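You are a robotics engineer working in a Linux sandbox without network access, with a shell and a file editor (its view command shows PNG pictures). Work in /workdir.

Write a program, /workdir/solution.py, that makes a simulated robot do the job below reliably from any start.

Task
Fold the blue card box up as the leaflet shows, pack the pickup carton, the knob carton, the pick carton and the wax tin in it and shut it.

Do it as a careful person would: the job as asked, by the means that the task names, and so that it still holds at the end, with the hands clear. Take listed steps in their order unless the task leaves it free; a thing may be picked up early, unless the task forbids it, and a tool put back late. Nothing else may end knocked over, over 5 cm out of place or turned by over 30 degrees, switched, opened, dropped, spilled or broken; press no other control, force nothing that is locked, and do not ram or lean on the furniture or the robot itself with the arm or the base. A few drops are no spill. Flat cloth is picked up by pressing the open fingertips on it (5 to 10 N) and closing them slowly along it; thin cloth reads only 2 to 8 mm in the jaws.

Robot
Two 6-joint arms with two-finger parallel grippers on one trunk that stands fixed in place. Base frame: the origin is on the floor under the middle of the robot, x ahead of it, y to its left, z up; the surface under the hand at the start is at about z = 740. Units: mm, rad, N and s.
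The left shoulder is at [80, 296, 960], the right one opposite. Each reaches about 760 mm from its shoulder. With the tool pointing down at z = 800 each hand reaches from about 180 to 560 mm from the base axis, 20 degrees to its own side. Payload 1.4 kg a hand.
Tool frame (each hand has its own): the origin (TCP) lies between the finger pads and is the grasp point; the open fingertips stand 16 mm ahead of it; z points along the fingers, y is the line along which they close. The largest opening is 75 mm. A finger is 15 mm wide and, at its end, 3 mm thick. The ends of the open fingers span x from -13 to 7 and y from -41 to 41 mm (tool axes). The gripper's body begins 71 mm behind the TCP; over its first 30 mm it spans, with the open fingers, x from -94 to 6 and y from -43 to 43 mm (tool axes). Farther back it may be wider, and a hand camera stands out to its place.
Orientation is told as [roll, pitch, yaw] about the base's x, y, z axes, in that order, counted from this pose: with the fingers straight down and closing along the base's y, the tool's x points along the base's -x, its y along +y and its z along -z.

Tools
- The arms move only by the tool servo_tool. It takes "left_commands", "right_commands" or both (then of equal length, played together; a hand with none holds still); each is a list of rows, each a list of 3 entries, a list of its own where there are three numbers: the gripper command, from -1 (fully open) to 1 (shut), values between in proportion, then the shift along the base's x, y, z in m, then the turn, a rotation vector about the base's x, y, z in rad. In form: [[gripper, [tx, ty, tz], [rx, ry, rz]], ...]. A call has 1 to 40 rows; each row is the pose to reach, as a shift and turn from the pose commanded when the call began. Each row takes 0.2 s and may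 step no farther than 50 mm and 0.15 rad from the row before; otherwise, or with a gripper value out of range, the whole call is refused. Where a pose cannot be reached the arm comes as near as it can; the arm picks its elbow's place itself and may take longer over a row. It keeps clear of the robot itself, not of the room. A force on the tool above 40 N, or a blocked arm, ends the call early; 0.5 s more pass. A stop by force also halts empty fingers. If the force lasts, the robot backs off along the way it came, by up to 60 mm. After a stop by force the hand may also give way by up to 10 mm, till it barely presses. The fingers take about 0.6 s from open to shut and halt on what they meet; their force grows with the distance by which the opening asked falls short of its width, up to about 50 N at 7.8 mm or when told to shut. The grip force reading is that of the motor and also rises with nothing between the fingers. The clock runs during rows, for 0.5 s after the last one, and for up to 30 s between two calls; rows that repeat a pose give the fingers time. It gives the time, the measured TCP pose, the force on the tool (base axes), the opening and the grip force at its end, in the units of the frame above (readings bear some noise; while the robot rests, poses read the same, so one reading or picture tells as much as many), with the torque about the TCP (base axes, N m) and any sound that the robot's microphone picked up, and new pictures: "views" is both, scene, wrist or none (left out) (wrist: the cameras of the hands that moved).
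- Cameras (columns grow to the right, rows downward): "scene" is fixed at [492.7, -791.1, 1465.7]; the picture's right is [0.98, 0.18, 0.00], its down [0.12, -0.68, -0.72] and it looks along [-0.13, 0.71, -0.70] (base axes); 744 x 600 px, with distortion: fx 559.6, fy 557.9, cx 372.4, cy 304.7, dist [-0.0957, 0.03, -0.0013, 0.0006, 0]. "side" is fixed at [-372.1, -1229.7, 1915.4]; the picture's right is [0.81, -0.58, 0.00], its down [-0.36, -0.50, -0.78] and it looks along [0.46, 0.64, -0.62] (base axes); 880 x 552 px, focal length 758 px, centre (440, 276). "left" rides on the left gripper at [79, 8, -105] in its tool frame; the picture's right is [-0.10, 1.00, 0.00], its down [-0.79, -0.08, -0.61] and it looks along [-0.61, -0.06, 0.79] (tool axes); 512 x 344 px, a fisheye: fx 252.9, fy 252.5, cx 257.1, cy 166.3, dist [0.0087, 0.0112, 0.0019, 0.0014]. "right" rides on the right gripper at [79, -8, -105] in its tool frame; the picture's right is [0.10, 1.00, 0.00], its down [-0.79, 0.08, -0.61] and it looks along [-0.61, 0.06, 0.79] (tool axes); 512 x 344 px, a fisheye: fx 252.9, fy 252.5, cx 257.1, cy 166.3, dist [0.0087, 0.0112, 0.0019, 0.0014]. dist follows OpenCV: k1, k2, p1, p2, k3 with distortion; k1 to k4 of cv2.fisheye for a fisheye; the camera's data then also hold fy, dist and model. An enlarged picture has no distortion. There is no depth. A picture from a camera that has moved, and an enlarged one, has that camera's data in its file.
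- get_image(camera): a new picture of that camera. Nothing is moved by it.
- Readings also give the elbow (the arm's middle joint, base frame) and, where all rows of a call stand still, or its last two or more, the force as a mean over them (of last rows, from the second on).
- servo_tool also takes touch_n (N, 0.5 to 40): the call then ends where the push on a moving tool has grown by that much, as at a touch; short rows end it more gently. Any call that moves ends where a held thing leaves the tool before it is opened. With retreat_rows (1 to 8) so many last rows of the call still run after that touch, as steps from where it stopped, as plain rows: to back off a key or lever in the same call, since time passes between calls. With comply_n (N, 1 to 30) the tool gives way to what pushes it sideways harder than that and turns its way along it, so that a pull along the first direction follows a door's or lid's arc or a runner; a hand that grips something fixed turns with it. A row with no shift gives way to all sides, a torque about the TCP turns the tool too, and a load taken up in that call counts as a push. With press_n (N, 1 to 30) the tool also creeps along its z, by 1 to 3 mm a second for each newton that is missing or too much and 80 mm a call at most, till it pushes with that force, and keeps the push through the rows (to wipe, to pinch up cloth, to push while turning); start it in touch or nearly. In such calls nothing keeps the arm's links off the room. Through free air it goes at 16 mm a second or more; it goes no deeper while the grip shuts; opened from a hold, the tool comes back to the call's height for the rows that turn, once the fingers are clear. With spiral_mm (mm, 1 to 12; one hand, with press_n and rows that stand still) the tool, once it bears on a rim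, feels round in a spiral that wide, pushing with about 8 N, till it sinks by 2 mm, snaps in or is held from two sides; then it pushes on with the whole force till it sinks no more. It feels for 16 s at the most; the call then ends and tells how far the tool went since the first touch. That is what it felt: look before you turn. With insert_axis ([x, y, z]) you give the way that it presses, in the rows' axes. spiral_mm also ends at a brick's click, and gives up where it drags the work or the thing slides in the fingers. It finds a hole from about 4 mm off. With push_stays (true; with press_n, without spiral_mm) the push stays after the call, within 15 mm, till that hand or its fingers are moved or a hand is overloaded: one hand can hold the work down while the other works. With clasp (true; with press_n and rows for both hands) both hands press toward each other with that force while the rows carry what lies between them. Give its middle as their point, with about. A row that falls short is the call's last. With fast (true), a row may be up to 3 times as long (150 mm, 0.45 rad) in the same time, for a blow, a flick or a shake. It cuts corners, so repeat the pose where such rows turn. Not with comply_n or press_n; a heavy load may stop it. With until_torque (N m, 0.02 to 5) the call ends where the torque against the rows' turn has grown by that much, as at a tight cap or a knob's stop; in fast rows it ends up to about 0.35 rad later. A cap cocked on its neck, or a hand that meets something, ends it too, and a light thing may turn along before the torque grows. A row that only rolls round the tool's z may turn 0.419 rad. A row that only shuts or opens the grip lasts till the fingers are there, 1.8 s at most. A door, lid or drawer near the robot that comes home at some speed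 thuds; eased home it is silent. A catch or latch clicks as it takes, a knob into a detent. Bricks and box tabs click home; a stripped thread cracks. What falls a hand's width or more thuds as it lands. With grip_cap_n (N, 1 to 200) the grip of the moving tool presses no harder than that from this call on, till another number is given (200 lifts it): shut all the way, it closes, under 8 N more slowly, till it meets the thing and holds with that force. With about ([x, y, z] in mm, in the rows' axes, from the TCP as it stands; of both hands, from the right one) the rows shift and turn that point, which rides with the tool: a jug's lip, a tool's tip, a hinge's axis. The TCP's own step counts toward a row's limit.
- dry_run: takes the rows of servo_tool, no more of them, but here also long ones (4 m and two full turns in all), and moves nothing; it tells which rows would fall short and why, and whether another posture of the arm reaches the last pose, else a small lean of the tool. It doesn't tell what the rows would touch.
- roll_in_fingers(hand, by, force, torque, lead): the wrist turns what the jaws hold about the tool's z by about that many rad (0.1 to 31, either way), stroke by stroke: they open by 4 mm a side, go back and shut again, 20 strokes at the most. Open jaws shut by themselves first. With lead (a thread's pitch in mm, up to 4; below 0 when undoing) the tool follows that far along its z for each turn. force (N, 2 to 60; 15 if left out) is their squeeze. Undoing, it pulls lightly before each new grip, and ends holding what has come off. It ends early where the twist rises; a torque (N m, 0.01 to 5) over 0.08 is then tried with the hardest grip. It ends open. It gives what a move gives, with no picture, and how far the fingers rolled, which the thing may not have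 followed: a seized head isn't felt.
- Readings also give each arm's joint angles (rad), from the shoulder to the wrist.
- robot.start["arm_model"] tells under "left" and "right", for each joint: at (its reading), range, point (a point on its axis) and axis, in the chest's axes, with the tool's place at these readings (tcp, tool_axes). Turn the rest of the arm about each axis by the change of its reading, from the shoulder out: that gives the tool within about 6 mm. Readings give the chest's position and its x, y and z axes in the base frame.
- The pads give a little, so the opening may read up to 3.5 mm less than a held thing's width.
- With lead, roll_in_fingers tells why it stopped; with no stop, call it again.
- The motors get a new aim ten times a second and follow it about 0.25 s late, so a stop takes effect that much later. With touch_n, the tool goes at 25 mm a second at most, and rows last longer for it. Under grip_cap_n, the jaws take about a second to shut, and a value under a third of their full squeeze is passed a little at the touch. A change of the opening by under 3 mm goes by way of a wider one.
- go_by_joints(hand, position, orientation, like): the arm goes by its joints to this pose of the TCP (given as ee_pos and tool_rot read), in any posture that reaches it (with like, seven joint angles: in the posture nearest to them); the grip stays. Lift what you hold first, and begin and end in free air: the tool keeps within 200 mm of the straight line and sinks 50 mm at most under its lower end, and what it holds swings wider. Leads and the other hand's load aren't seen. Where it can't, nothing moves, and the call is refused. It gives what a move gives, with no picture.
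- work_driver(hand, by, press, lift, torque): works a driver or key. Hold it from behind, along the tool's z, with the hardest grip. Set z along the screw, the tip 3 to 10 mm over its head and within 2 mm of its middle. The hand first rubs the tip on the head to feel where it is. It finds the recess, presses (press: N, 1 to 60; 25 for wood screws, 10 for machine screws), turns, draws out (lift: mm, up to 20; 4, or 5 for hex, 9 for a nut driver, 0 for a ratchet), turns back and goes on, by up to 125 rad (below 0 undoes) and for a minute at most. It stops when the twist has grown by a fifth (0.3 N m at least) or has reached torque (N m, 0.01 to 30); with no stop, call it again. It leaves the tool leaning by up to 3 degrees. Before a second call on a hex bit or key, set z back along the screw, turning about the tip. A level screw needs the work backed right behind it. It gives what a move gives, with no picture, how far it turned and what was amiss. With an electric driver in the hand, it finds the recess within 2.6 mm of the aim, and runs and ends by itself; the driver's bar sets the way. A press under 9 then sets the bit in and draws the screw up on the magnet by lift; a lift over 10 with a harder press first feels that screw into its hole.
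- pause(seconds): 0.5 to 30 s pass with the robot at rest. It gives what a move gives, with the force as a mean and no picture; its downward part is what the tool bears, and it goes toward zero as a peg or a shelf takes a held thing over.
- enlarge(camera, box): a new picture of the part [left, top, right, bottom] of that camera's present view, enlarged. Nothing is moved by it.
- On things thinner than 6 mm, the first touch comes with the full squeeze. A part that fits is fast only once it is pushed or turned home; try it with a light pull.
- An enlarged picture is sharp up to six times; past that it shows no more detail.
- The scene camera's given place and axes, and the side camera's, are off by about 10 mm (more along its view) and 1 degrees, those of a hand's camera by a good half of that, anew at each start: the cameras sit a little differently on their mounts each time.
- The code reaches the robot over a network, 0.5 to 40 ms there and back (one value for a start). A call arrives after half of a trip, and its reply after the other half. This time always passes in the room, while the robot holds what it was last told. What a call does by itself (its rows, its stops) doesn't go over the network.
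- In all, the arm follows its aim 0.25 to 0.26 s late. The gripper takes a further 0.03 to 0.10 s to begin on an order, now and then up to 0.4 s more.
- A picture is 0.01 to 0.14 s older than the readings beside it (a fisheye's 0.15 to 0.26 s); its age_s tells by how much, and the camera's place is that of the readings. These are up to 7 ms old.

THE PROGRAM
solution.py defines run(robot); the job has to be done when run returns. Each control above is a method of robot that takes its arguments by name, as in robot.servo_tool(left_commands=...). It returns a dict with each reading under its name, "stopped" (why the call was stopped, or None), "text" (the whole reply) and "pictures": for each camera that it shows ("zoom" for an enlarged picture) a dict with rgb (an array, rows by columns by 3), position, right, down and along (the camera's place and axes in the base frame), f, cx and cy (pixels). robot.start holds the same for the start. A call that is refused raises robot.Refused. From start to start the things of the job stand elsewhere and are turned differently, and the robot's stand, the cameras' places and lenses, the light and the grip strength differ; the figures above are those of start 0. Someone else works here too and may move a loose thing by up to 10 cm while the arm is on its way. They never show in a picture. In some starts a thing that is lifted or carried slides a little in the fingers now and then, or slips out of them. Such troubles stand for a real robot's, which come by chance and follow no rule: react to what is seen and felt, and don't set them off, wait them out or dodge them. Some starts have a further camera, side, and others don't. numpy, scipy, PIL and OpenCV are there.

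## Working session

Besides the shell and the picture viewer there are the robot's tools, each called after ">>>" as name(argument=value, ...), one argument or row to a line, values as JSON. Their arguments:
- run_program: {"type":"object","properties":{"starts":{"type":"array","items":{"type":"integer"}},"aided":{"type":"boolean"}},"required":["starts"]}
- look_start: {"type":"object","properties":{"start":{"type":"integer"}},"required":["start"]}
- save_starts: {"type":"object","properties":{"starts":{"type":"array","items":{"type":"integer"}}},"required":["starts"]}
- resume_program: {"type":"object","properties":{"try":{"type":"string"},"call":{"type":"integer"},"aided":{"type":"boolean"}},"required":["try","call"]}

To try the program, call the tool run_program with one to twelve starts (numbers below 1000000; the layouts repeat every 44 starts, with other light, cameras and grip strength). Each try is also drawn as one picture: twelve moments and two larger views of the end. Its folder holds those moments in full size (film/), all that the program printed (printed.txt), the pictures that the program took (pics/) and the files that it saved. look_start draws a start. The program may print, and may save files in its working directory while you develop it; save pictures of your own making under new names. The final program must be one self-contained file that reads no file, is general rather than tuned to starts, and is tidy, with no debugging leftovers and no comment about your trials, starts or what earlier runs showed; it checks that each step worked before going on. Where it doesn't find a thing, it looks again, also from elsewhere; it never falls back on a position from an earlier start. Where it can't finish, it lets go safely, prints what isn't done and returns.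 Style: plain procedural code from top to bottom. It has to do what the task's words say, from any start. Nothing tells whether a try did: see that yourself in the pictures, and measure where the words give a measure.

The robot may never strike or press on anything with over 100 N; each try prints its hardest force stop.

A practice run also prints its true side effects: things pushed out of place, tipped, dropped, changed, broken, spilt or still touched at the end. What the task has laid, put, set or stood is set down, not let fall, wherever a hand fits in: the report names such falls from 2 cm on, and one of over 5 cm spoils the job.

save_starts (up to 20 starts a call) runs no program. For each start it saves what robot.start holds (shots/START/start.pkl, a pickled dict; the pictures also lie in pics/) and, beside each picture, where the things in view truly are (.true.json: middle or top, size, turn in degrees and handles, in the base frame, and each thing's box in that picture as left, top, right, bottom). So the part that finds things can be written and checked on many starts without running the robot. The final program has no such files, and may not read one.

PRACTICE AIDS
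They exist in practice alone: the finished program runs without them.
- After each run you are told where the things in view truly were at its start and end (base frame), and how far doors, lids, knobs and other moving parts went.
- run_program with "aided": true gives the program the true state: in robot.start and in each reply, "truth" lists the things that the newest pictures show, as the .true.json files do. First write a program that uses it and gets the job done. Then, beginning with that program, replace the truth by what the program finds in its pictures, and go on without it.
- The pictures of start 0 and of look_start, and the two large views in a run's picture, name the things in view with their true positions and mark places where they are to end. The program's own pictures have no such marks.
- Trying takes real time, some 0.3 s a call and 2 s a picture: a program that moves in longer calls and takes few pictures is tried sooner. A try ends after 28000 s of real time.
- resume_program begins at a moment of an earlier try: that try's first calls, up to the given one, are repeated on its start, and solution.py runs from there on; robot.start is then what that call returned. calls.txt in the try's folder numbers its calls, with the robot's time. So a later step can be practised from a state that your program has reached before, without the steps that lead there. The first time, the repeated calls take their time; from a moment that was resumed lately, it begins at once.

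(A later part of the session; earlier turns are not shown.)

View /workdir/runs/097_start18/film.png

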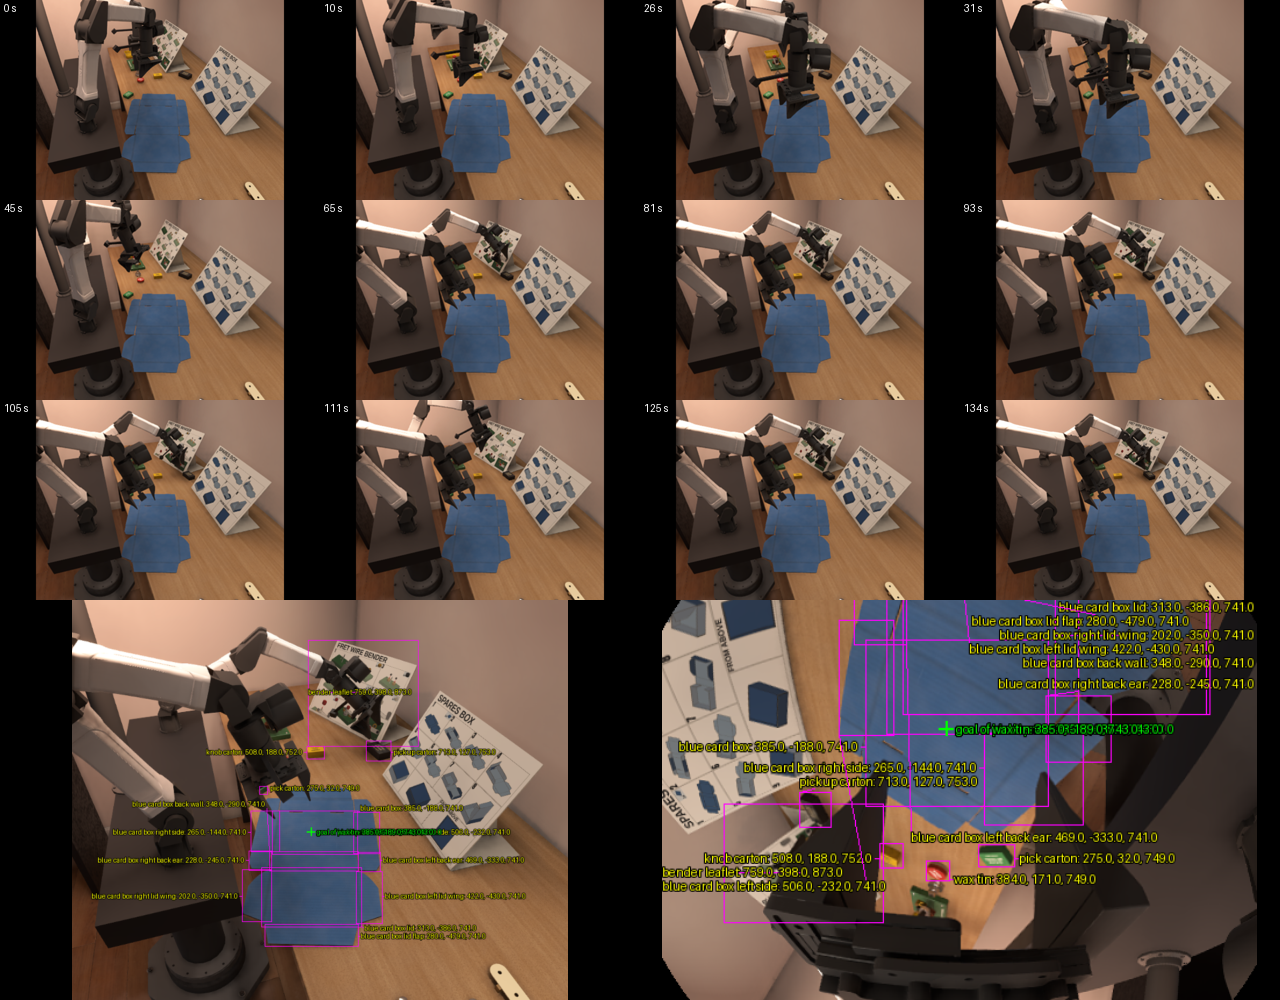

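```bash
cd /workdir/dev; cat src/1_arm.py src/2_box.py src/3_ways.py
```

```text
"""Folds the blue card box up, packs the four spares in it and shuts it.

The box is tracked as a jointed model that is fitted to the hand cameras' pictures; the same
fit calibrates the arms. Each fold is planned for both hands (one holds, one folds), played
with the expected forces fed forward, and measured before the next one begins.
Lengths are in mm, forces in N, and angles in degrees except for the arms' joints.
"""
import re
from collections import namedtuple
from itertools import product

import cv2
import numpy as np
from scipy import ndimage
from scipy.spatial.transform import Rotation

rad, deg, norm = np.radians, np.degrees, np.linalg.norm


class Setback(Exception):
    """A move went wrong; the step may be tried again."""


class Failure(Exception):
    """A step cannot be finished."""


# ---------------------------------------------------------------- the arms

SIDE = {'left': 1, 'right': -1}
OTHER = {'left': 'right', 'right': 'left'}
TABLE = 740.0
UP = np.array([0.0, 0.0, 1.0])
DOWNWARD = np.diag([-1.0, 1.0, -1.0])
TIP = np.array([-3.0, 0.0, 16.0])  # the shut fingertips, in the tool's axes
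JOINT_REF = rad([0, 0, 90, 90, 90, 0])
JOINT_MIN = np.array([-2.583, -1.535, 0.035, -1.535, 0.035, -2.059])
JOINT_MAX = np.array([3.019, 2.059, 3.054, 1.535, 3.106, 2.059])
JOINT_STIFFNESS = np.array([80, 80, 80, 10, 10, 10]) * 1000.0  # N mm a rad
JOINT_FRICTION = rad([0.3, 0.65, 0.5, 0.45, 0.35, 0.35])  # by how much a joint trails its aim
# An added margin round the robot itself, and the share of its force that an arm may use.
# Stops make both stricter until the next step.
DARING = dict(margin=0.0, force=1.0)
caution = dict(DARING)

# A pose of the TCP, the opening, and the force and torque that the hand is to exert there.
Way = namedtuple('Way', 'p R gap load', defaults=(0.0, np.zeros(6)))


def spin(axis, angle):
    """Rotation matrices about the x, y or z axis (0, 1, 2); the angle is in rad."""
    c, s = np.cos(angle), np.sin(angle)
    i, j = (axis + 1) % 3, (axis + 2) % 3
    R = np.zeros(np.shape(angle) + (3, 3))
    R[..., axis, axis] = 1
    R[..., i, i] = R[..., j, j] = c
    R[..., j, i], R[..., i, j] = s, -s
    return R


def from_rotvec(vector):
    return Rotation.from_rotvec(vector).as_matrix()


def to_rotvec(R):
    return Rotation.from_matrix(R).as_rotvec()


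def sin(angle):
    return np.sin(rad(angle))


def cos(angle):
    return np.cos(rad(angle))


def wrapped(angle, period=360):
    return (angle + period / 2) % period - period / 2


def links(hand, q):
    """Origin and axes of the upper arm, the forearm, both wrist links and the tool."""
    s, d = SIDE[hand], np.asarray(q) - JOINT_REF
    R1 = spin(2, -s * d[..., 0])
    R2 = R1 @ spin(1, d[..., 1])
    R3 = R2 @ spin(1, d[..., 2])
    R4 = R3 @ spin(1, d[..., 3])
    R5 = R4 @ spin(0, s * d[..., 4])
    R6 = R5 @ spin(2, s * d[..., 5])
    shoulder = R1 @ [20, 0, 0] + [60, 300 * s, 960]
    elbow = shoulder + R2 @ [0, 0, 264]
    wrist = elbow + R3 @ [245, 0, 60]
    knuckle = wrist + R4 @ [0, 0, -74]
    return [(shoulder, R2), (elbow, R3), (wrist, R4), (knuckle, R5),
            (knuckle + R6 @ [-44, 0, -166.3], R6 @ DOWNWARD)]


def forward(hand, q):
    return links(hand, q)[-1]


def inverse(hand, p, R):
    """Joint angles for tool poses, and how far (rad) they are within the arm's range."""
    s, flange = SIDE[hand], R @ DOWNWARD
    knuckle = p + flange @ [44, 0, 166.3] - [60, 300 * s, 960]
    azimuth = np.arctan2(knuckle[..., 1], knuckle[..., 0])
    M = spin(2, -azimuth) @ flange
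    pitch = np.arctan2(M[..., 0, 2], M[..., 2, 2])
    tilt = np.arcsin(np.clip(-M[..., 1, 2], -1, 1))
    roll = np.arctan2(M[..., 1, 0], M[..., 1, 1])
    x = np.hypot(knuckle[..., 0], knuckle[..., 1]) - 20 + 74 * np.sin(pitch)
    z = knuckle[..., 2] + 74 * np.cos(pitch)
    upper, fore = 264, np.hypot(245, 60)
    stretch = (x * x + z * z - upper ** 2 - fore ** 2) / (2 * upper * fore)
    bend = np.arccos(np.clip(stretch, -1, 0.94))
    lift = np.arctan2(x, z) - np.arctan2(fore * np.sin(bend), upper + fore * np.cos(bend))
    elbow = bend - np.arctan2(245, 60)
    q = JOINT_REF + np.stack([-s * azimuth, lift, elbow, pitch - lift - elbow, s * tilt, s * roll], -1)
    return q, np.minimum(np.minimum(q - JOINT_MIN, JOINT_MAX - q).min(-1), 0.88 - stretch)


def joints_at(hand, pose):
    return inverse(hand, pose[0], pose[1])[0]


def joint_axes(hand, q):
    """Direction of each joint's axis and a point on it."""
    s = SIDE[hand]
    (shoulder, R2), (elbow, _), (wrist, R4), (knuckle, R5), _ = links(hand, q)
    axes = np.broadcast_arrays(-s * UP, R2[..., 1], R2[..., 1], R2[..., 1], s * R4[..., 0], s * R5[..., 2])
    points = np.broadcast_arrays([60, 300 * s, 960], shoulder, elbow, wrist, knuckle, knuckle)
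    return np.stack(axes, -2), np.stack(points, -2)


def joint_give(hand, q, load):
    """How far the soft joints give when the tool exerts this load, or as much of it as they bear.

    An arm whose aim lies too far off counts as blocked, the sooner the more its tool leans.
    """
    (axes, points), (p, R) = joint_axes(hand, q), forward(hand, q)
    swings = np.cross(axes, p[..., None, :] - points)
    give = ((swings * load[..., None, :3]).sum(-1) + (axes * load[..., None, 3:]).sum(-1)) / JOINT_STIFFNESS
    most = np.clip(204 - 3.5 * deg(np.arccos(np.clip(-R[..., 2, 2:], -1, 1))), 83, 120) * caution['force']
    return give * most / np.maximum(norm((swings * give[..., None]).sum(-2), axis=-1, keepdims=True), most)


def fingertip(tip, R, gap=0.0, force=(0, 0, 0), finger=0, bearing=None):
    """The way point with a finger's tip (-1, 1; 0 is between them) at `tip`.

    The force acts at that same finger unless `bearing` names another.
    """
    def lever(f):
        return R @ (TIP + [0, f * gap / 2, 0])
    torque = np.cross(lever(finger if bearing is None else bearing), force)
    return Way(tip - lever(finger), R, gap, np.r_[force, torque])


def shifted(way, by):
    """The same way point elsewhere and without its load."""
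    return Way(way.p + by, way.R, way.gap)


# ---------------------------------------------------------------- the box
# Blank coordinates (u, v, w) start at the floor's middle: v runs toward the front wall, w up.
# '+' marks the side that is farther from the robot. A box state is a dict of the floor's
# x, y and turn, and of each panel's fold angle.

HALF_CARD = 1.5
Panel = namedtuple('Panel', 'parent hinge outward width outline')


def mirrored(half):
    return half + [(-u, v) for u, v in half[::-1]]


def make_panels():
    panels = {
        'floor': (None, (0, 0), (0, 1), 0, mirrored([(101.5, -81.4), (101.5, 81.4)])),
        'front': ('floor', (0, 81.4), (0, 1), 53.1, mirrored([(101.5, 81.4), (101.5, 134.5)])),
        'top': ('front', (0, 134.5), (0, 1), 6.6, mirrored([(98.5, 134.5), (98.5, 141.1)])),
        'inner': ('top', (0, 141.1), (0, 1), 50.9, mirrored([(98.5, 141.1), (96.5, 192)])),
        'back': ('floor', (0, -81.4), (0, -1), 53.1, mirrored([(101.5, -134.5), (101.5, -81.4)])),
        'lid': ('back', (0, -134.5), (0, -1), 153, mirrored([(97.1, -287.5), (97.1, -134.5)])),
        'flap': ('lid', (0, -287.5), (0, -1), 44.5, mirrored([(81, -332), (92, -287.5)]))}
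    for s, mark in ((1, '+'), (-1, '-')):
        for name, parent, (u, v), (du, dv), width, outline in (
                ('side', 'floor', (101.5, 0), (1, 0), 53.5,
                 [(101.5, -78.2), (155, -78.2), (155, 78.2), (101.5, 78.2)]),
                ('front ear', 'side' + mark, (128, 78.2), (0, 1), 59.3,
                 [(103.5, 78.2), (153.5, 78.2), (153.5, 118), (143, 137.5), (103.5, 137.5)]),
                ('back ear', 'side' + mark, (128, -78.2), (0, -1), 59.3,
                 [(104.5, -137.5), (143, -137.5), (153.5, -118), (153.5, -78.2), (104.5, -78.2)]),
                ('wing', 'lid', (97.1, -222), (1, 0), 45.9,
                 [(97.1, -280), (143, -262), (143, -187), (131, -166), (117, -151), (105, -142),
                  (97.1, -139.5)])):
            panels[name + mark] = (parent, (s * u, v), (s * du, dv), width, [(s * a, b) for a, b in outline][::s])
    return {name: Panel(*entry[:4], np.array(entry[4], float)) for name, entry in panels.items()}


PANELS = make_panels()
FOLDS = list(PANELS)[1:]
LID_FOLDS = ['back', 'lid', 'flap']
RIDGE = -287.5  # v of the crease between the lid and its flap


def hinge_axes(name):
    """In blank coordinates: along the hinge, outward over the panel, and up."""
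    du, dv = PANELS[name].outward
    return np.array([[dv, du, 0], [-du, dv, 0], [0, 0, 1.0]])


def frame(box, name='floor'):
    """Rotation and shift that take a panel's blank coordinates to the base frame."""
    if name == 'floor':
        return spin(2, rad(box['turn'])), np.array([box['x'], box['y'], TABLE + HALF_CARD])
    R, t = frame(box, PANELS[name].parent)
    if not box[name]:
        return R, t
    axes, pivot = hinge_axes(name), np.r_[PANELS[name].hinge, 0]
    fold = axes @ spin(0, rad(box[name])) @ axes.T
    return R @ fold, t + R @ (pivot - fold @ pivot)


def point(box, name, u, v, w=0.0):
    R, t = frame(box, name)
    return R @ [u, v, w] + t


def over_floor(box, u, v, height):
    return point(box, 'floor', u, v, height - HALF_CARD)


def hinge(box, name):
    """Middle of a panel's hinge and the axes that the panel has when it is unfolded."""
    R, t = frame(box, PANELS[name].parent)
    return R @ np.r_[PANELS[name].hinge, 0] + t, R @ hinge_axes(name)


def outline(box, name):
    R, t = frame(box, name)
    return PANELS[name].outline @ R[:, :2].T + t


def lineage(name):
    """The folds that move this panel."""
    return [] if name == 'floor' else [name] + lineage(PANELS[name].parent)


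def carried_by(names):
    return [other for other in FOLDS if set(names) & set(lineage(other))]


def bounds(name):
    """Outward normals and offsets of the planes that bound a panel, its two faces last."""
    corners = PANELS[name].outline
    edges = np.roll(corners, -1, 0) - corners
    normals = np.c_[edges[:, 1], -edges[:, 0], np.zeros(len(edges))] / norm(edges, axis=1)[:, None]
    return np.vstack([normals, UP, -UP]), np.r_[(normals[:, :2] * corners).sum(1), HALF_CARD, HALF_CARD]


BOUNDS = {name: bounds(name) for name in PANELS}


def states_between(a, b, count):
    return [{k: a[k] + (b[k] - a[k]) * s for k in a} for s in np.linspace(0, 1, count + 1)[1:]]


def leaning(box, yaw=0, lean_u=0, lean_v=0):
    """A downward tool, turned by yaw from the box's axes, its top leaning toward +u and +v."""
    return frame(box)[0] @ from_rotvec(rad([-lean_v, lean_u, 0])) @ spin(2, rad(yaw)) @ DOWNWARD


# ---------------------------------------------------------------- the moves, as way points
# A fold's way has four parts: coming near, the swing, the overbend, and leaving.

# The outline of the shut, wedge-shaped fingers in the tool's axes.
WEDGE = np.array([(x, y * (3.5 + 0.18 * d), TIP[2] - d)
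                  for d in range(0, 46, 3) for x in (7, -3, -13 - 0.84 * d) for y in (-1, 1)])
SIDEWAYS_LIMIT = 8.0  # the side load that the soft wrist bears well


def bearable(lean, force):
    """The part of a downward force that a leaning tool can bear."""
    return min(force, SIDEWAYS_LIMIT / max(0.1, sin(lean)))


def across_hinge(box, name, grasp, out, up, lean, gap, finger, force=(0, 0), bearing=None):
    """A way point with the fingers closing across a hinge, in that hinge's axes.

    finger 1 is the outer one, -1 the inner one; a positive lean tips the hand inward;
    the force is given as (outward, up).
    """
    origin, axes = hinge(box, name)
    flip = grasp['flip']
    R = axes @ spin(0, rad(lean)) @ spin(1, rad(grasp['pitch'])) @ spin(2, np.pi * (flip < 0)) @ DOWNWARD
    return fingertip(origin + axes @ [grasp['along'], out, up], R, gap, axes @ np.r_[0, force],
                     finger * flip, None if bearing is None else bearing * flip)


def against(box, name, u, v, R, force=0.0, clear=0.0, within=None, drag=0.0, face=-1):
    """Shut fingers against a panel's outer (-1) or inner (1) face, their tip over (u, v)."""
    Q, t = frame(box, name)
    wedge = (WEDGE - TIP) @ R.T @ Q + [u, v, 0]
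    depth = (-face * wedge[within(wedge) if within else slice(None), 2]).max()
    return fingertip(Q @ [u, v, face * (HALF_CARD + clear + depth)] + t, R, 0, Q @ [0, drag, -face * force])


def lift_way(box, name, grasp):
    """The poses that bound a lift: astride the flat panel, and rolled inward."""
    width = PANELS[name].width
    return [across_hinge(box, name, grasp, width + 10, 45, 0, 75, 1),
            across_hinge(box, name, grasp, width + 10, -1, -3, 72, 1, (0, -15), 0),
            across_hinge(box, name, grasp, 3, 3, 18, width, -1, (-3, -19)),
            across_hinge(box, name, grasp, 3, 3, LIFT_ROLL, width, -1, (-3, -13)),
            across_hinge(box, name, grasp, 0, 55, LIFT_ROLL, width + 16, -1)]


LIFT_ROLL = 37


def crease_moment(name, angle):
    """What it takes (N mm) to bend a crease this far for the first time."""
    return {'side': 4.5, 'wing': 3.4, 'flap': 2.6}[name.rstrip('+-')] * (0.38 * angle + 5.6)


def on_face(box, name, grasp, angle, effort=1.0, added=0.0, lagging=0.0):
    """The outer finger on a panel that is bent past upright, pushing about square to it."""
    r = PANELS[name].width - np.interp(angle, (90, 120), (15, 12))
    force, facing = effort * crease_moment(name, angle) / r + added, angle - lagging + np.interp(angle, (100, 135), (0, 10))
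    up = r * sin(angle) - HALF_CARD * cos(angle) + 8 * abs(sin(grasp['pitch']))  # the fingertip's lower corner leads
    return across_hinge(box, name, grasp, r * cos(angle) + HALF_CARD * sin(angle), up, 0, 30, 1,
                        (-force * sin(facing), force * cos(facing)))


def push_way(box, name, grasp, over):
    """The outer finger takes a raised panel's edge and bends it over to `over` degrees."""
    width, start = PANELS[name].width, np.clip(box[name], 3, 88)
    overlap = np.clip(width * sin(start) - 2, 4, 13)

    def at(angle, effort=1.0, clear=0.0, up=0.0):
        c, s, early = cos(angle), sin(angle), np.interp(angle, (30, 75), (1, 0))
        force = effort * crease_moment(name, min(angle, (angle - start + 4.4) / 0.38)) / width
        high = width * s - HALF_CARD * c - np.interp(angle, (75, 90), (overlap, overlap + 2)) + 8 * abs(sin(grasp['pitch']))
        return across_hinge(box, name, grasp, width * c + HALF_CARD * s + clear, high + up, np.interp(angle, (60, 90), (-8, 0)),
                            np.interp(angle, (25, 80), (width + 14, 30)), 1,
                            (-5 * effort * early - 1.3 * force * (1 - early), 0.5 * force * early))

    rest = 0.62 * (over - 9) - 12
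    return ([at(start, 0, 9, 50), at(start, 0, 9, 4)],
            [at(start, 0, 8), at(start, 0), at(start, 0.5)] + [at(a) for a in np.linspace(start, 88, 11)],
            [on_face(box, name, grasp, a, 1, 5 * (a > 130 and 'side' in name)) for a in np.linspace(88, over, 4)[1:]],
            [on_face(box, name, grasp, a, 0) for a in np.linspace(over, 90, 5)[1:]] + [at(rest, 0), at(rest, 0, 4, 50)])


def ear_way(box, name, grasp, over):
    """The shut fingers swing an ear round its upright hinge to `over` degrees."""
    s, end = (1 if name.endswith('+') else -1), PANELS[name].outward[1]

    def at(angle, effort=1.0, clear=0.0, height=28.0):
        R = leaning(box, grasp['yaw'] + s * end * (max(angle, 55) - 90), grasp['pitch'], end * grasp['lean'])
        return against({**box, name: angle}, name, s * (101.5 + height), end * 121.2, R,
                       effort * (0.0163 * angle + 0.3), clear, lambda wedge: s * wedge[:, 0] < 156)

    before, after = at(box[name], 0, 12), at(over - 55, 0, 6, 20)
    return ([shifted(before, 60 * UP), before],
            [at(a, height=np.interp(a, (70, 135), (32, 16))) for a in np.linspace(box[name], over, 13)],
            [],
            [at(a, 0, height=18) for a in np.linspace(over, over - 55, 5)[1:]] + [after, shifted(after, 65 * UP)])


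def seat_way(box, mark, grasp):
    """The shut fingers press on a folded front ear's top edge, which sets its side wall upright."""
    side, u = 'side' + mark, 153.5 if mark == '+' else -153.5
    return [fingertip(point({**box, side: angle}, 'front ear' + mark, u, 106) + above * UP,
                      leaning(box, grasp['yaw'], grasp['pitch']), 0, -down * UP)
            for angle, above, down in ((box[side], 45, 0), (box[side], 9, 0), (box[side], -2, 2), (91, -2, 8), (88, 4, 0), (88, 45, 0))]


# Rolling the front over: the angles of the front wall, its top and the inner wall's added
# bend; the hand's lean and opening; the forces across and along the inner wall; and how far
# from its hinge the finger bears.
ROLL = np.array([(0, 0, 0, 28, 0, 0, 0, 48), (20, 7, 12, 28, 0, 2, 0, 40), (45, 8, 14, 28, 0, 3, 0, 36),
                 (70, 8, 14, 28, 0, 3.5, 0, 28), (89, 10, 16, 28, 60, 6, 1, 17), (90, 30, 18, 25, 60, 10, 3.5, 18),
                 (90, 60, 18, 18, 56, 10, 3.5, 22), (90, 80, 20, 8, 46, 10, 3, 26)], float)


def roll_states(box):
    rows = [[np.interp(x, range(len(ROLL)), column) for column in ROLL.T] for x in np.arange(0, 7.1, 0.5)]
    bend = min(box['inner'], 20)
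    return [({**box, 'front': row[0], 'top': row[1], 'inner': bend + row[2]}, row[3:]) for row in rows]


def roll_way(box, grasp):
    """The fingers raise the front wall by the inner wall and turn that down over the ears."""
    way = []
    for state, (lean, gap, across, along, r) in roll_states(box):
        R = leaning(box, 0, grasp['pitch'], lean)
        if state['front'] < 89:
            tip = against(state, 'inner', 0, 141.1 + r, R, within=lambda wedge: wedge[:, 1] < 192.5).p + R @ TIP
        else:
            tip = point(state, 'inner', 0, 141.1 + r, -HALF_CARD)
        way.append(fingertip(tip, R, gap, frame(state, 'inner')[0] @ [0, along, across], -1))
    return way


def astride_front(box, grasp, height, gap, force=0.0):
    """The fingers on both sides of the doubled front wall."""
    return fingertip(point(box, 'floor', 0, 82.9, height), leaning(box, 0, grasp['pitch']), gap, -force * UP, 1, -1)


def pinch_wall(box, name, grasp, height, gap):
    thick = name == 'front'
    return across_hinge(box, name, grasp, -3.3 * thick, height, 0, gap, 0)


def pinch_flap(box, gap, r=22.0, force=0.0):
    """The fingers on both sides of the flap, coming from its edge."""
    Q, t = frame(box, 'flap')
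    R = np.c_[np.cross(Q[:, 2], Q[:, 1]), Q[:, 2], Q[:, 1]]
    return fingertip(Q @ [-40, RIDGE - r, 0] + t, R, gap, force * frame(box, 'lid')[0][:, 2])


def behind_lid(box, force=0.0, clear=0.0):
    """The shut fingers behind the lid, just under its ridge."""
    slope = box['back'] + box['lid']
    lean = np.interp(slope, (10, 60, 125, 156), (28, 22, 22, 34))
    R, ahead = leaning(box, 0, 0, -lean), frame(box)[0][:, 1]
    if slope + lean < 100:
        tip = point(box, 'lid', -35, RIDGE) + 20 * R[:, 2] - (9 + clear) * R[:, 1]
    else:
        tip = point(box, 'lid', -35, RIDGE + 20, -HALF_CARD - clear - 3.5 * abs(sin(slope + lean)))
    return fingertip(tip, R, 0, force * (frame(box, 'lid')[0][:, 2] + np.interp(slope, (20, 70), (1.2, 0)) * ahead))


def astride_ridge(box, on_lid=0.0, on_flap=0.0, lean=None, gap=None, above=0.0, clear=0.0):
    """One fingertip on the lid and, unless lean and gap are given, the other on the flap."""
    inner = point(box, 'lid', 45, RIDGE + 25, -HALF_CARD - above)
    span = (point(box, 'flap', 45, RIDGE - 31, -HALF_CARD - clear) - inner) @ frame(box)[0]
    gap = norm(span) if gap is None else gap
    R = leaning(box, 0, 0, deg(np.arctan2(-span[2], span[1])) if lean is None else lean)
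    way = fingertip(inner, R, gap, on_lid * frame(box, 'lid')[0][:, 2], -1)
    return way._replace(load=way.load + fingertip(inner, R, gap, on_flap * frame(box, 'flap')[0][:, 2], 1).load)


def standing(place, height, grasp, gap, force=(0, 0, 0), roll=0):
    """The fingertips level but for a roll, their lowest corner this high over a place (x, y, turn)."""
    R = spin(2, rad(place[2] + grasp['yaw'])) @ spin(0, rad(roll)) @ spin(1, rad(grasp['pitch'])) @ DOWNWARD
    return fingertip(np.r_[place[:2], TABLE + height + 10 * abs(sin(grasp['pitch']))], R, gap, force)


def astride_item(place, height, grasp, gap):
    """The fingers on both sides of a spare, at the grasp's offset from its middle."""
    offset = spin(2, rad(place[2] + grasp['yaw'])) @ [grasp['ahead'], grasp['aside'], 0]
    return standing(place + offset, height + grasp['width'] / 2 * abs(sin(grasp['roll'])), grasp, gap, roll=grasp['roll'])


def drag_way(start, end, grasp):
    """The open fingertips press on the flat card and slide it over the table."""
    down = -10 * UP
    pull = down + np.r_[3.6 * (end - start)[:2] / norm((end - start)[:2]), 0]
    return [standing(place, height, grasp, 60, force) for place, height, force in (
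        (start, 58, 0 * UP), (start, 10, 0 * UP), (start, -4, 0 * UP), (start, -2, down), (start, -2, pull),
        (end, -2, pull), (end, -2, down), (end, 3, 0 * UP), (end, 58, 0 * UP))]


def behind_box(box, height, down=0.0, ahead=0.0):
    """The shut fingers on the table behind the back wall, as a stop for the box."""
    return fingertip(over_floor(box, 10, -88.5 - 0.16 * max(height, 0), height), leaning(box, 0, 0, -9), 0,
                     frame(box)[0] @ [0, ahead, -down])
```

```bash
cd /workdir/dev; cat src/4_plan.py src/5_motion.py
```

```text
# ---------------------------------------------------------------- clearances

# Balls that cover an arm: link, centre in its axes, radius, and the finger that it rides on.
ARM_BALLS = [(0, 0, 0, z, 42, 0) for z in (160, 212, 264)]
ARM_BALLS += [(1, 60, 0, 60, 34, 0), (1, 131, 0, 55, 36, 0), (1, 190, 0, 60, 28, 0), (2, 4, 13, -2, 41, 0),
             (2, 1, -17, -1, 38, 0), (2, 71, 0, -79, 36, 0), (2, 67, 0, -48, 33, 0), (3, -10, 0, 2, 35, 0),
             (3, 0, 0, -26, 31, 0), (4, -44, 0, -110, 30, 0), (4, 86, 0, -124, 15, 0), (4, 41, 0, -116, 7, 0)]
ARM_BALLS += [(4, x, y, -80, 11, 0) for x in (-5, -45, -85) for y in (-35, 35)]
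FINGER_BALLS = [(4, x, f * r, TIP[2] - d, r, f) for f in (-1, 1)
                for d, r, back in ((12, 3, 23), (28, 4.5, 37), (46, 6.5, 52), (62, 9, 72), (77, 12, 93))
                for x in np.linspace(7 - r, r - back, 3)]
BALLS = np.array(ARM_BALLS + FINGER_BALLS, float)
RADII = BALLS[:, 4]
BODY = len(ARM_BALLS)
PLATE = np.array([[-200, -500, 800], [160, 500, 860]])  # what the arms stand on
AMPLE = 22.0  # more clearance than this is no better

room = {'near': 0.0, 'far': 900.0}  # the x of the table's near edge and of the leaflet's foot


def balls_at(hand, q, gap):
    parts = links(hand, q)
    centres = []
    for link in range(5):
        origin, R = parts[link]
        own = BALLS[BALLS[:, 0] == link]
        local = own[:, 1:4] + np.multiply.outer(np.multiply.outer(gap, own[:, 5]), [0, 0.5, 0])
        centres.append(origin[..., None, :] + local @ np.swapaxes(R, -1, -2))
    return np.concatenate(centres, -2)


def off_room(balls):
    """Clearance from the table and the leaning leaflet."""
    x, height = balls[..., :BODY, 0], balls[..., :BODY, 2] - TABLE
    leaflet = 0.82 * (room['far'] + 0.7 * height - x)
    return (np.minimum(leaflet, height) - RADII[:BODY]).min(-1)


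def off_stand(hand, q):
    """Clearance from the robot's own stand, which it keeps as if the fingers were open."""
    balls = balls_at(hand, q, np.full(q.shape[:-1], 75))
    plate = norm(np.maximum(np.maximum(PLATE[0] - balls, balls - PLATE[1]), 0), axis=-1) - 6
    foot = np.hypot(np.hypot(balls[..., 0] - 60, np.abs(balls[..., 1]) - 300), np.maximum(balls[..., 2] - 970, 0)) - 68
    return (np.minimum(plate, foot) - RADII).min(-1) - caution['margin']


def off_panels(balls, states, names=FOLDS):
    """Clearance from those of the named panels that are raised in these states."""
    least = np.full(balls.shape[:-2], 99.0)
    for state, name in product(states, names):
        if outline(state, name)[:, 2].max() > TABLE + 8:
            R, t = frame(state, name)
            beyond = (balls - t) @ (R @ BOUNDS[name][0].T) - BOUNDS[name][1]
            gaps = np.hypot(np.maximum(beyond[..., :-2].max(-1), 0), beyond[..., -1] + HALF_CARD) - RADII
            least = np.minimum(least, gaps.min(-1) - HALF_CARD)
    return least


def off_arm(balls, others):
    """Clearance from the other arm in all of the given poses."""
    others = others.reshape(-1, len(BALLS), 3)
    flat = others.reshape(-1, 3)
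    squares = (balls * balls).sum(-1)[..., None] + (flat * flat).sum(-1) - 2 * balls @ flat.T
    return ((np.sqrt(np.maximum(squares, 0)) - np.tile(RADII, len(others))).min(-1) - RADII).min(-1) - 4 - caution['margin']


def off_limits(slack):
    """The joints' distance from their stops, as a clearance."""
    return 4 * deg(slack) - 8


def aims_for(hand, q, load):
    """The joint angles to ask for, so that the arm stands at q and exerts this load."""
    return q - arms[hand]['offset'] + joint_give(hand, q, load)


def off_robot(hand, q, aims):
    """Clearance from the stand and the joints' stops, of the arm and of its aims."""
    return np.min([off_limits(np.minimum(aims - JOINT_MIN, JOINT_MAX - aims).min(-1)) + 8,
                   off_stand(hand, q), off_stand(hand, aims)], 0)


def sweep(hand, way):
    """The arm's balls along a way, and its least clearance from the room and the robot itself."""
    q, slack = inverse(hand, np.array([w.p for w in way]), np.array([w.R for w in way]))
    balls = balls_at(hand, q, np.array([w.gap for w in way]))
    least = min(off_limits(slack).min(), off_room(balls).min())
    if least > -20:
        least = min(least, off_robot(hand, q, aims_for(hand, q, np.array([w.load for w in way]))).min())
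    return balls, least


def claimed(hand, way):
    """The balls of the arm along a way, and of its aims where it pushes: the other arm must keep off both."""
    q = np.array([joints_at(hand, w) for w in way])
    loads, gaps = np.array([w.load for w in way]), np.array([w.gap for w in way])
    pushing = norm(loads[:, :3], axis=1) > 3
    return balls_at(hand, np.vstack([q, aims_for(hand, q, loads)[pushing]]), np.r_[gaps, gaps[pushing]])


# ---------------------------------------------------------------- choosing hands and grasps

HOLD_POSES = [(lean, from_rotvec(rad(lean) * np.array([cos(toward), sin(toward), 0])) @ spin(2, rad(yaw)) @ DOWNWARD)
              for lean, toward in [(0, 0)] + list(product((15, 28, 40), range(0, 360, 30)))
              for yaw in range(-180, 180, 30)]
# Places to hold the box down: u, v and a cost.
ON_FLOOR = [(u, v, abs(u) / 30) for u in (-60, -30, 0, 30, 60) for v in (-50, -20, 15, 50)]
ON_FRONT = [(u, v, v / 12) for u in (-60, -20, 20, 60) for v in (110, 165)]
ON_LID = [(u, v, abs(u) / 30) for u in (-60, -30, 0, 30, 60) for v in (-155, -185, -220)]

Plan = namedtuple('Plan', 'score hand grasp balls hold')
NO_PLAN = Plan(-99, None, None, None, None)


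def options(**choices):
    """All grasps that these choices give, the earlier choices being the preferred ones."""
    return [(1.5 * sum(rank for rank, _ in picks), {key: value for key, (_, value) in zip(choices, picks)})
            for picks in product(*map(enumerate, choices.values()))]


def plan_hold(hand, states, spots, others):
    """The best way for this hand to press the box down, clear of the folding and the other arm."""
    spots = [s for s in spots if over_floor(states[0], s[0], s[1], 0)[0] > room['near'] + 25]
    if not spots:
        return -99, None
    tips = np.array([over_floor(states[0], u, v, 2 * HALF_CARD) for u, v, _ in spots])
    spot, pose = np.divmod(np.arange(len(spots) * len(HOLD_POSES)), len(HOLD_POSES))
    R = np.array([R for _, R in HOLD_POSES])[pose]
    cost = (np.array([lean for lean, _ in HOLD_POSES])[pose] / 12) ** 2 + np.array(spots)[spot, 2]
    q, slack = inverse(hand, tips[spot] - R @ TIP, R)
    usable = np.flatnonzero(off_limits(slack) > 0)
    best = (-99, None)
    for chunk in np.array_split(usable[np.argsort(cost[usable])], 1 + len(usable) // 150):
        if not len(chunk) or best[0] > AMPLE - cost[chunk[0]]:
            break
        balls = balls_at(hand, q[chunk], np.zeros(len(chunk)))
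        aims = aims_for(hand, q[chunk], np.r_[-15 * UP, 0, 0, 0])
        least = np.min([off_limits(slack[chunk]), off_room(balls), off_robot(hand, q[chunk], aims), 1.5 * off_panels(balls, states)], 0)
        for pose in (q[chunk], aims):
            fair = least > max(best[0], -15)
            if fair.any():
                least[fair] = np.minimum(least[fair], off_arm(balls_at(hand, pose[fair], np.zeros(fair.sum())), others) + 4 * (pose is aims))
        score = np.minimum(least, AMPLE) - cost[chunk] * np.clip(least / AMPLE, 0, 0.9)
        k = chunk[score.argmax()]
        if score.max() > best[0]:
            best = (score.max(), (spots[spot[k]][:2], R[k]))
    return best


def plan(box, make_way, grasps, touched=(), states=None, spots=None, off_more=None):
    """The best grasp for a move and, if spots are given, how the other hand holds the box.

    off_more gives a further clearance from the grasp and the arm's balls.
    """
    still = [name for name in FOLDS if name not in carried_by(touched)]
    rated = []
    for cost, grasp in grasps:
        balls, least = sweep(grasp['hand'], make_way(grasp))
        if least > -20:
            least = min(least, 1.5 * off_panels(balls, [box], still).min() + 6)
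            if off_more:
                least = min(least, off_more(grasp, balls))
        score = min(least, AMPLE) - cost * np.clip(least / AMPLE, 0, 0.9)
        rated.append((score, grasp))
    best = NO_PLAN
    for score, grasp in sorted(rated, key=lambda option: -option[0])[:10]:
        if best is not NO_PLAN and (score <= best.score or best.score > 12):
            break
        balls, hold = claimed(grasp['hand'], make_way(grasp)), None
        if spots is not None:
            held, hold = plan_hold(OTHER[grasp['hand']], states, spots, balls)
            score = min(score, held)
        if best is NO_PLAN or score > best.score:
            best = Plan(score, grasp['hand'], grasp, balls, hold)
    return best


def plan_lift(box, name):
    def on_table(grasp, _=None):
        return lift_way(box, name, grasp)[1].p[0] - room['near'] - 8 - 36 * (name in ('side-', 'wing-'))
    reach = {'wing': 12, 'inner': 18}.get(name.rstrip('+-'), 35)  # the inner wall has tabs farther out
    grasps = options(hand=('right', 'left'), flip=(1, -1), along=(0, -reach, reach), pitch=(3, -3))
    grasps = [option for option in grasps if on_table(option[1]) > -4]
    return plan(box, lambda grasp: lift_way(box, name, grasp), grasps, [name], off_more=on_table)


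def fold_way(box, name, grasp, over):
    return (ear_way if 'ear' in name else push_way)(box, name, grasp, over)


def plan_fold(box, name, over):
    if 'ear' in name:
        grasps = options(hand=('left', 'right'), yaw=(0, 180), lean=(20, 35), pitch=(0, -15, 15, -30, 30))
    else:
        reach = 15 if name.startswith('wing') else 45
        grasps = options(hand=('right', 'left'), flip=(1, -1), along=(0, -reach, reach), pitch=(0, -12, 12, -22, 22))
    if 'lid' in lineage(name):
        spots = ON_LID
    else:
        spots = ON_FLOOR + (ON_FRONT if name.startswith('side') and box['inner'] < 5 else [])

    def key_poses(grasp):
        before, swing, overbend, after = fold_way(box, name, grasp, over)
        return before + swing[3::3] + overbend + after[-1:]
    states = [{**box, name: angle} for angle in np.linspace(box[name], over, 5)]
    return plan(box, key_poses, grasps, [name], states, spots)


def plan_roll(box):
    def key_poses(grasp):
        return roll_way(box, grasp)[::2] + [astride_front(box, grasp, 19, 31, 12), astride_front(box, grasp, 70, 38)]
    states = [state for state, _ in roll_states(box)[::2]]
    return plan(box, key_poses, options(hand=('left',), pitch=(0, -6, 6)), ['front', 'side+', 'side-'], states,
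                [spot for spot in ON_FLOOR if abs(spot[0]) < 40 and spot[1] < 0])


def plan_seat(box, mark):
    grasps = options(hand=('left', 'right'), yaw=(90, -90, 55, -55, 125, -125), pitch=(0, -12, 12, -24))
    return plan(box, lambda grasp: seat_way(box, mark, grasp)[::3], grasps, ['side' + mark])


def standing_walls(box):
    return [name for name in ('front', 'side-', 'side+') if 70 < box[name] < 105]


def drag_point(box):
    return np.r_[point(box, 'floor', 0, -60)[:2], 0]


def plan_move(box, goal):
    """How to move the box: by a wall, or, while none stands, by pressing on it."""
    walls = standing_walls(box)
    if not walls:
        grasps = options(hand=('right', 'left'), yaw=(0, 30, -30, 60, -60), pitch=(0, -12, -24))
        return plan(box, lambda grasp: drag_way(drag_point(box), drag_point(goal), grasp), grasps)
    grasps = options(hand=('right', 'left'), wall=walls, flip=(1, -1), along=(0, -40, 40), pitch=(0, -15, 15, -28, 28))

    def key_poses(grasp):
        return [pinch_wall(state, grasp['wall'], grasp, height, 36) for state in (box, goal) for height in (25, 80)]
    if box['back'] > 25:
        grasps = sorted(grasps, key=lambda option: -min(12, off_panels(
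            sweep(option[1]['hand'], key_poses(option[1])[:2])[0], [box], carried_by(['back'])).min()))[:60]
    return plan(box, key_poses, grasps, FOLDS)


# ---------------------------------------------------------------- moving the arms

link = {}  # the robot
now = {}  # its latest readings
# For each arm: its goal (a way point), the aim last sent, the lead that makes up for joint
# friction, the true joints less the read ones, and where it holds the box down, if it does.
arms = {}
box = {}  # the box as it is believed to be
locked = []  # the folds that the tabs hold


def measured(hand):
    R = Rotation.from_euler('xyz', now[hand + '_tool_rot']).as_matrix() @ DOWNWARD
    return Way(np.array(now[hand + '_ee_pos'], float), R, opening(hand))


def opening(hand):
    return float(np.clip(now[hand + '_finger_gap'], 0, 75))


def true_joints(hand):
    return joints_at(hand, measured(hand)) + arms[hand]['offset']


def true_pose(hand):
    return Way(*forward(hand, true_joints(hand)), opening(hand))


def goal(hand):
    return arms[hand]['goal']


def balls_of(hand):
    return balls_at(hand, true_joints(hand), opening(hand))


def between(a, b, s):
    return Way(a.p + (b.p - a.p) * s, from_rotvec(to_rotvec(b.R @ a.R.T) * s) @ a.R, b.gap,
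               a.load + (b.load - a.load) * s)


def apart(a, b):
    return norm(a.p - b.p), norm(to_rotvec(a.R @ b.R.T))


def reset_aim(hand):
    """Makes the arm's present pose its aim; after a stop the aim is not known exactly."""
    pose = measured(hand)
    arms[hand]['aim'] = pose._replace(gap=arms[hand]['aim'].gap)
    try:
        now.update(link['robot'].go_by_joints(hand=hand, position=now[hand + '_ee_pos'],
                                              orientation=now[hand + '_tool_rot'], like=now[hand + '_joint angles']))
    except link['robot'].Refused:
        pass  # back_off does it again in free air


def send(hand, aims, **extra):
    """Plays aims as rows of servo_tool. Gives False where a held thing slipped out meanwhile."""
    arm, kept = arms[hand], True
    while aims:
        rows, last = [], arm['aim']
        for aim in aims:
            far, turned = apart(last, aim)
            count = 1 + int(max(far / 48, turned / 0.14))
            rows += [between(last, aim, (i + 1) / count) for i in range(count)]
            last = aim
        commands = [[float(np.clip(1 - row.gap / 37.5, -1, 1)), ((row.p - arm['aim'].p) / 1000).tolist(),
                     to_rotvec(row.R @ arm['aim'].R.T).tolist()] for row in rows[:40]]
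        try:
            now.update(link['robot'].servo_tool(**{hand + '_commands': commands}, **extra))
        except link['robot'].Refused as refusal:
            raise Setback(str(refusal)) from None
        arm['aim'], aims, stop = rows[:40][-1], rows[40:], now['stopped']
        link['clicks'] += now['text'].count('click')
        short = re.search(r'as far as the arm can: row ([\d, ]+)', now['text'])
        if stop or short and ('would meet' in now['text'] or int(short[1].split(',')[-1]) == len(commands)):
            holding = arms[OTHER[hand]]['aim']
            for each in SIDE:
                reset_aim(each)
            if not stop or 'the robot' in stop or 'other arm' in stop:
                caution['margin'] += 6
            elif 'blocked' in stop:
                caution['force'] = max(0.7, caution['force'] - 0.13)
            if not stop or 'left the tool' not in stop:
                raise Setback(stop or 'the arm fell short')
            kept, aims = False, rows[int(re.search(r'row (\d+)', stop)[1]) - 1:]
            send(OTHER[hand], [holding])
    return kept


def play(hand, rows):
    """Sends true way points, making up for the joints' offsets, friction and give."""
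    arm, aims = arms[hand], []
    lead, before = arm['lead'], joints_at(hand, arm['goal'])
    for row in rows:
        q, slack = inverse(hand, row.p, row.R)
        lead = np.clip(lead + 1.5 * (q - before), np.minimum(-JOINT_FRICTION, lead), np.maximum(JOINT_FRICTION, lead))
        aim, before = aims_for(hand, q, row.load) + lead, q
        if min(slack, (aim - JOINT_MIN).min(), (JOINT_MAX - aim).min()) < -0.09:
            raise Setback('out of reach')
        aims.append(Way(*forward(hand, np.clip(aim, JOINT_MIN + 0.006, JOINT_MAX - 0.006)), row.gap))
    arm.update(goal=rows[-1], lead=lead)
    return send(hand, aims)


def move(hand, *ways, step=30):
    """Goes through way points, at most `step` mm a row."""
    rows, last = [], goal(hand)
    for way in ways:
        far, turned = apart(last, way)
        change = way.gap - last.gap
        count = max(1, int(np.ceil(max(far / step, turned / min(0.12, step / 60), abs(change) / max(1.5 * step, 6.5),
                                       norm((way.load - last.load)[:3]) / 3) - 1e-6)))
        stages = max(1, min(count, int(abs(change) / 3.2)))  # the fingers take no smaller steps
        for s in np.arange(1, count + 1) / count:
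            rows.append(between(last, way, s)._replace(gap=last.gap + change * np.ceil(s * stages - 1e-9) / stages))
        last = way
    return play(hand, rows)


def grip(hand, gap, rows=3):
    return play(hand, [goal(hand)._replace(gap=gap)] * rows)


def settle(hand, within=1.2, times=2):
    """Makes up for what the joints' friction has left of the way."""
    arm = arms[hand]
    for _ in range(times):
        if norm(true_pose(hand).p - goal(hand).p) < within:
            return
        short = joints_at(hand, goal(hand)) - true_joints(hand)
        arm['lead'] = np.clip(arm['lead'] + short * (1 + 0.5 * (short * arm['lead'] < 0)),
                              -3 * JOINT_FRICTION, 3 * JOINT_FRICTION)
        play(hand, [goal(hand)])


def steer(hand, ways, bias):
    """Goes through way points shifted by a bias. Gives the bias that would have led to the last one."""
    move(hand, *(way._replace(p=way.p + bias) for way in ways), step=6)
    return bias + ways[-1].p - true_pose(hand).p


def wait(seconds):
    now.update(link['robot'].pause(seconds=seconds))


def set_offset(hand, offset):
    """Takes a new estimate of the joints' offsets without moving the arm."""
    arm = arms[hand]
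    p, R = forward(hand, joints_at(hand, arm['goal']) + offset - arm['offset'])
    arm.update(goal=arm['goal']._replace(p=p, R=R), offset=offset)


def raised(hand, p, R, height):
    """Joint angles for these poses, lifted until the hand's lowest point is at this height."""
    corners = np.array([(0, 40, 16), (0, -40, 16), (90, 0, -115), (-94, 43, -71), (-94, -43, -71)])
    lowest = p[..., 2] + (R[..., 2, :] @ corners.T).min(-1)
    q = inverse(hand, p + np.maximum(0, height - lowest)[..., None] * UP, R)[0]
    return np.clip(q, JOINT_MIN + 0.05, JOINT_MAX - 0.05)


def route(hand, target, detours=0):
    """The joint angles of a free way to the target, and whether the other arm is clear of it."""
    start, other, best = goal(hand), balls_of(OTHER[hand]), None
    ends = np.array([joints_at(hand, start), joints_at(hand, target)])

    def above(way, height, aside=0):
        return raised(hand, way.p + [0, SIDE[hand] * aside, 0], way.R, height)

    def ways():
        for height, first, last in product((815, 860, 920, 990), (0, 130), (0, 130)):
            low = min(height, 860) if first or last else height
            yield [above(start, low), above(start, height if first else low, first),
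                   above(target, height if last else low, last), above(target, low)], not (first or last)
        for _ in range(detours):
            via = np.clip(ends[0] + link['lots'].normal(0, 0.4, 6) - [0.3, 0, 0, 0, 0, 0], JOINT_MIN + 0.1, JOINT_MAX - 0.1)
            yield [above(start, 815), raised(hand, *forward(hand, via), 860), above(target, 860), above(target, 815)], True
    for stops, will_do in ways():
        stops = [ends[0], *stops, ends[1]]
        legs = [np.linspace(a, b, 2 + int(np.abs(b - a).max() / 0.06))[1:] for a, b in zip(stops, stops[1:])
                if np.abs(b - a).max() > 1e-3]
        legs = [raised(hand, *forward(hand, leg), 815) if 0 < i < len(legs) - 1 else leg for i, leg in enumerate(legs)]
        q = np.vstack([ends[:1], *legs])
        balls = balls_at(hand, q, np.full(len(q), max(target.gap, start.gap)))
        clear = np.array([off_arm(balls, other), off_room(balls), off_stand(hand, q), off_panels(balls, [box])])
        lack = np.maximum(np.minimum(12, clear[:, [0, -1]].min(1) - 3) - clear.min(1), 0)
        cost = 10 * lack.sum() + np.abs(np.diff(q, axis=0)).max(1).sum()
        if best is None or cost < best[0]:
            best = (cost, q, lack[0] < 4 and clear[0, -1] > 0)
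        if will_do and not lack.any():
            break
    return best[1:]


def travel(hand, target, has_way=True):
    """Goes over everything to the target; if it has the right of way, the other arm makes room."""
    let_go(hand)
    q, free = route(hand, target)
    if has_way and not free and arms[OTHER[hand]]['hold'] is None and not is_parked(OTHER[hand]):
        if not route(OTHER[hand], parking(OTHER[hand]), 200)[1]:
            travel(hand, parking(hand), False)
        travel(OTHER[hand], parking(OTHER[hand]), False)
        free = False
    if not free:
        q = route(hand, target, 200)[0]
    set_offset(hand, rad(belief['mean'][OFFSETS[hand]]))
    gap = min(goal(hand).gap, target.gap)
    ways, last = [], q[0]
    for qi in q[1:-1]:
        if np.abs(qi - last).max() > 0.065:
            ways.append(Way(*forward(hand, qi), gap if len(ways) < 2 else target.gap))
            last = qi
    return move(hand, *ways, target, step=45)


def parking(hand):
    return Way(np.array([270, 410.0 * SIDE[hand], 990]), DOWNWARD, goal(hand).gap)


def is_parked(hand):
    return norm(goal(hand).p - parking(hand).p) < 40


def park(hand):
    if not is_parked(hand):
        travel(hand, parking(hand))


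def stand_aside(plan):
    """Parks the idle arm if it is in the way of a plan."""
    if off_arm(plan.balls, balls_of(OTHER[plan.hand])).min() < 25:
        park(OTHER[plan.hand])


def carrying(hand):
    return link['laden'] == hand and goal(hand).gap == 0 and opening(hand) > 25


def hold_down(hand, u, v, R, force, height=2 * HALF_CARD):
    """Presses the box on the table with the shut fingertips."""
    def at(above, down=0.0):
        return fingertip(over_floor(box, u, v, height + above), R, 0, -down * UP)
    if off_arm(claimed(hand, [at(45), at(-2, force)]), balls_of(OTHER[hand])).min() < 9:
        park(OTHER[hand])
    approach(hand, lambda: at(45))
    move(hand, at(7))
    settle(hand, 2)
    lean = deg(np.arccos(-R[2, 2]))
    move(hand, at(-4), at(-2, bearable(max(lean, 2.5 * lean - 42), force)), step=4)
    arms[hand]['hold'] = (u, v)
    expect_slide(2.5)


def brace(hand, force):
    """Changes the force of a hand that holds the box down."""
    way = goal(hand)
    move(hand, fingertip(way.p + way.R @ TIP, way.R, 0, force))


def let_go(hand):
    if arms[hand]['hold'] is not None:
        arms[hand]['hold'] = None
        way = goal(hand)
        move(hand, shifted(way, 2 * UP), shifted(way, 10 * UP), step=8)
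        expect_slide(2.5)


def back_off():
    """After a setback: takes all force off, lets go of the box and lifts both hands clear."""
    order = sorted(SIDE, key=lambda each: arms[each]['hold'] is not None)
    for hand in order:
        pose, asked = true_pose(hand), goal(hand).gap
        arms[hand].update(goal=pose._replace(gap=asked), lead=np.zeros(6), hold=None)
        opened = min(75, pose.gap + 16) if pose.gap > 42 else 75
        grip(hand, opened if pose.gap > 3 and not carrying(hand) else asked, 4)
    for hand in order + order[:1]:
        pose = true_pose(hand)
        if pose.p[2] < 842:
            arms[hand]['goal'] = pose._replace(gap=goal(hand).gap)
            try:
                move(hand, Way(*forward(hand, raised(hand, pose.p + 15 * UP, pose.R, 830)), goal(hand).gap), step=15)
            except Setback:
                arms[hand]['goal'] = true_pose(hand)._replace(gap=goal(hand).gap)  # the other hand has to go first
    for hand in order:
        reset_aim(hand)
    expect_slide(8)
```

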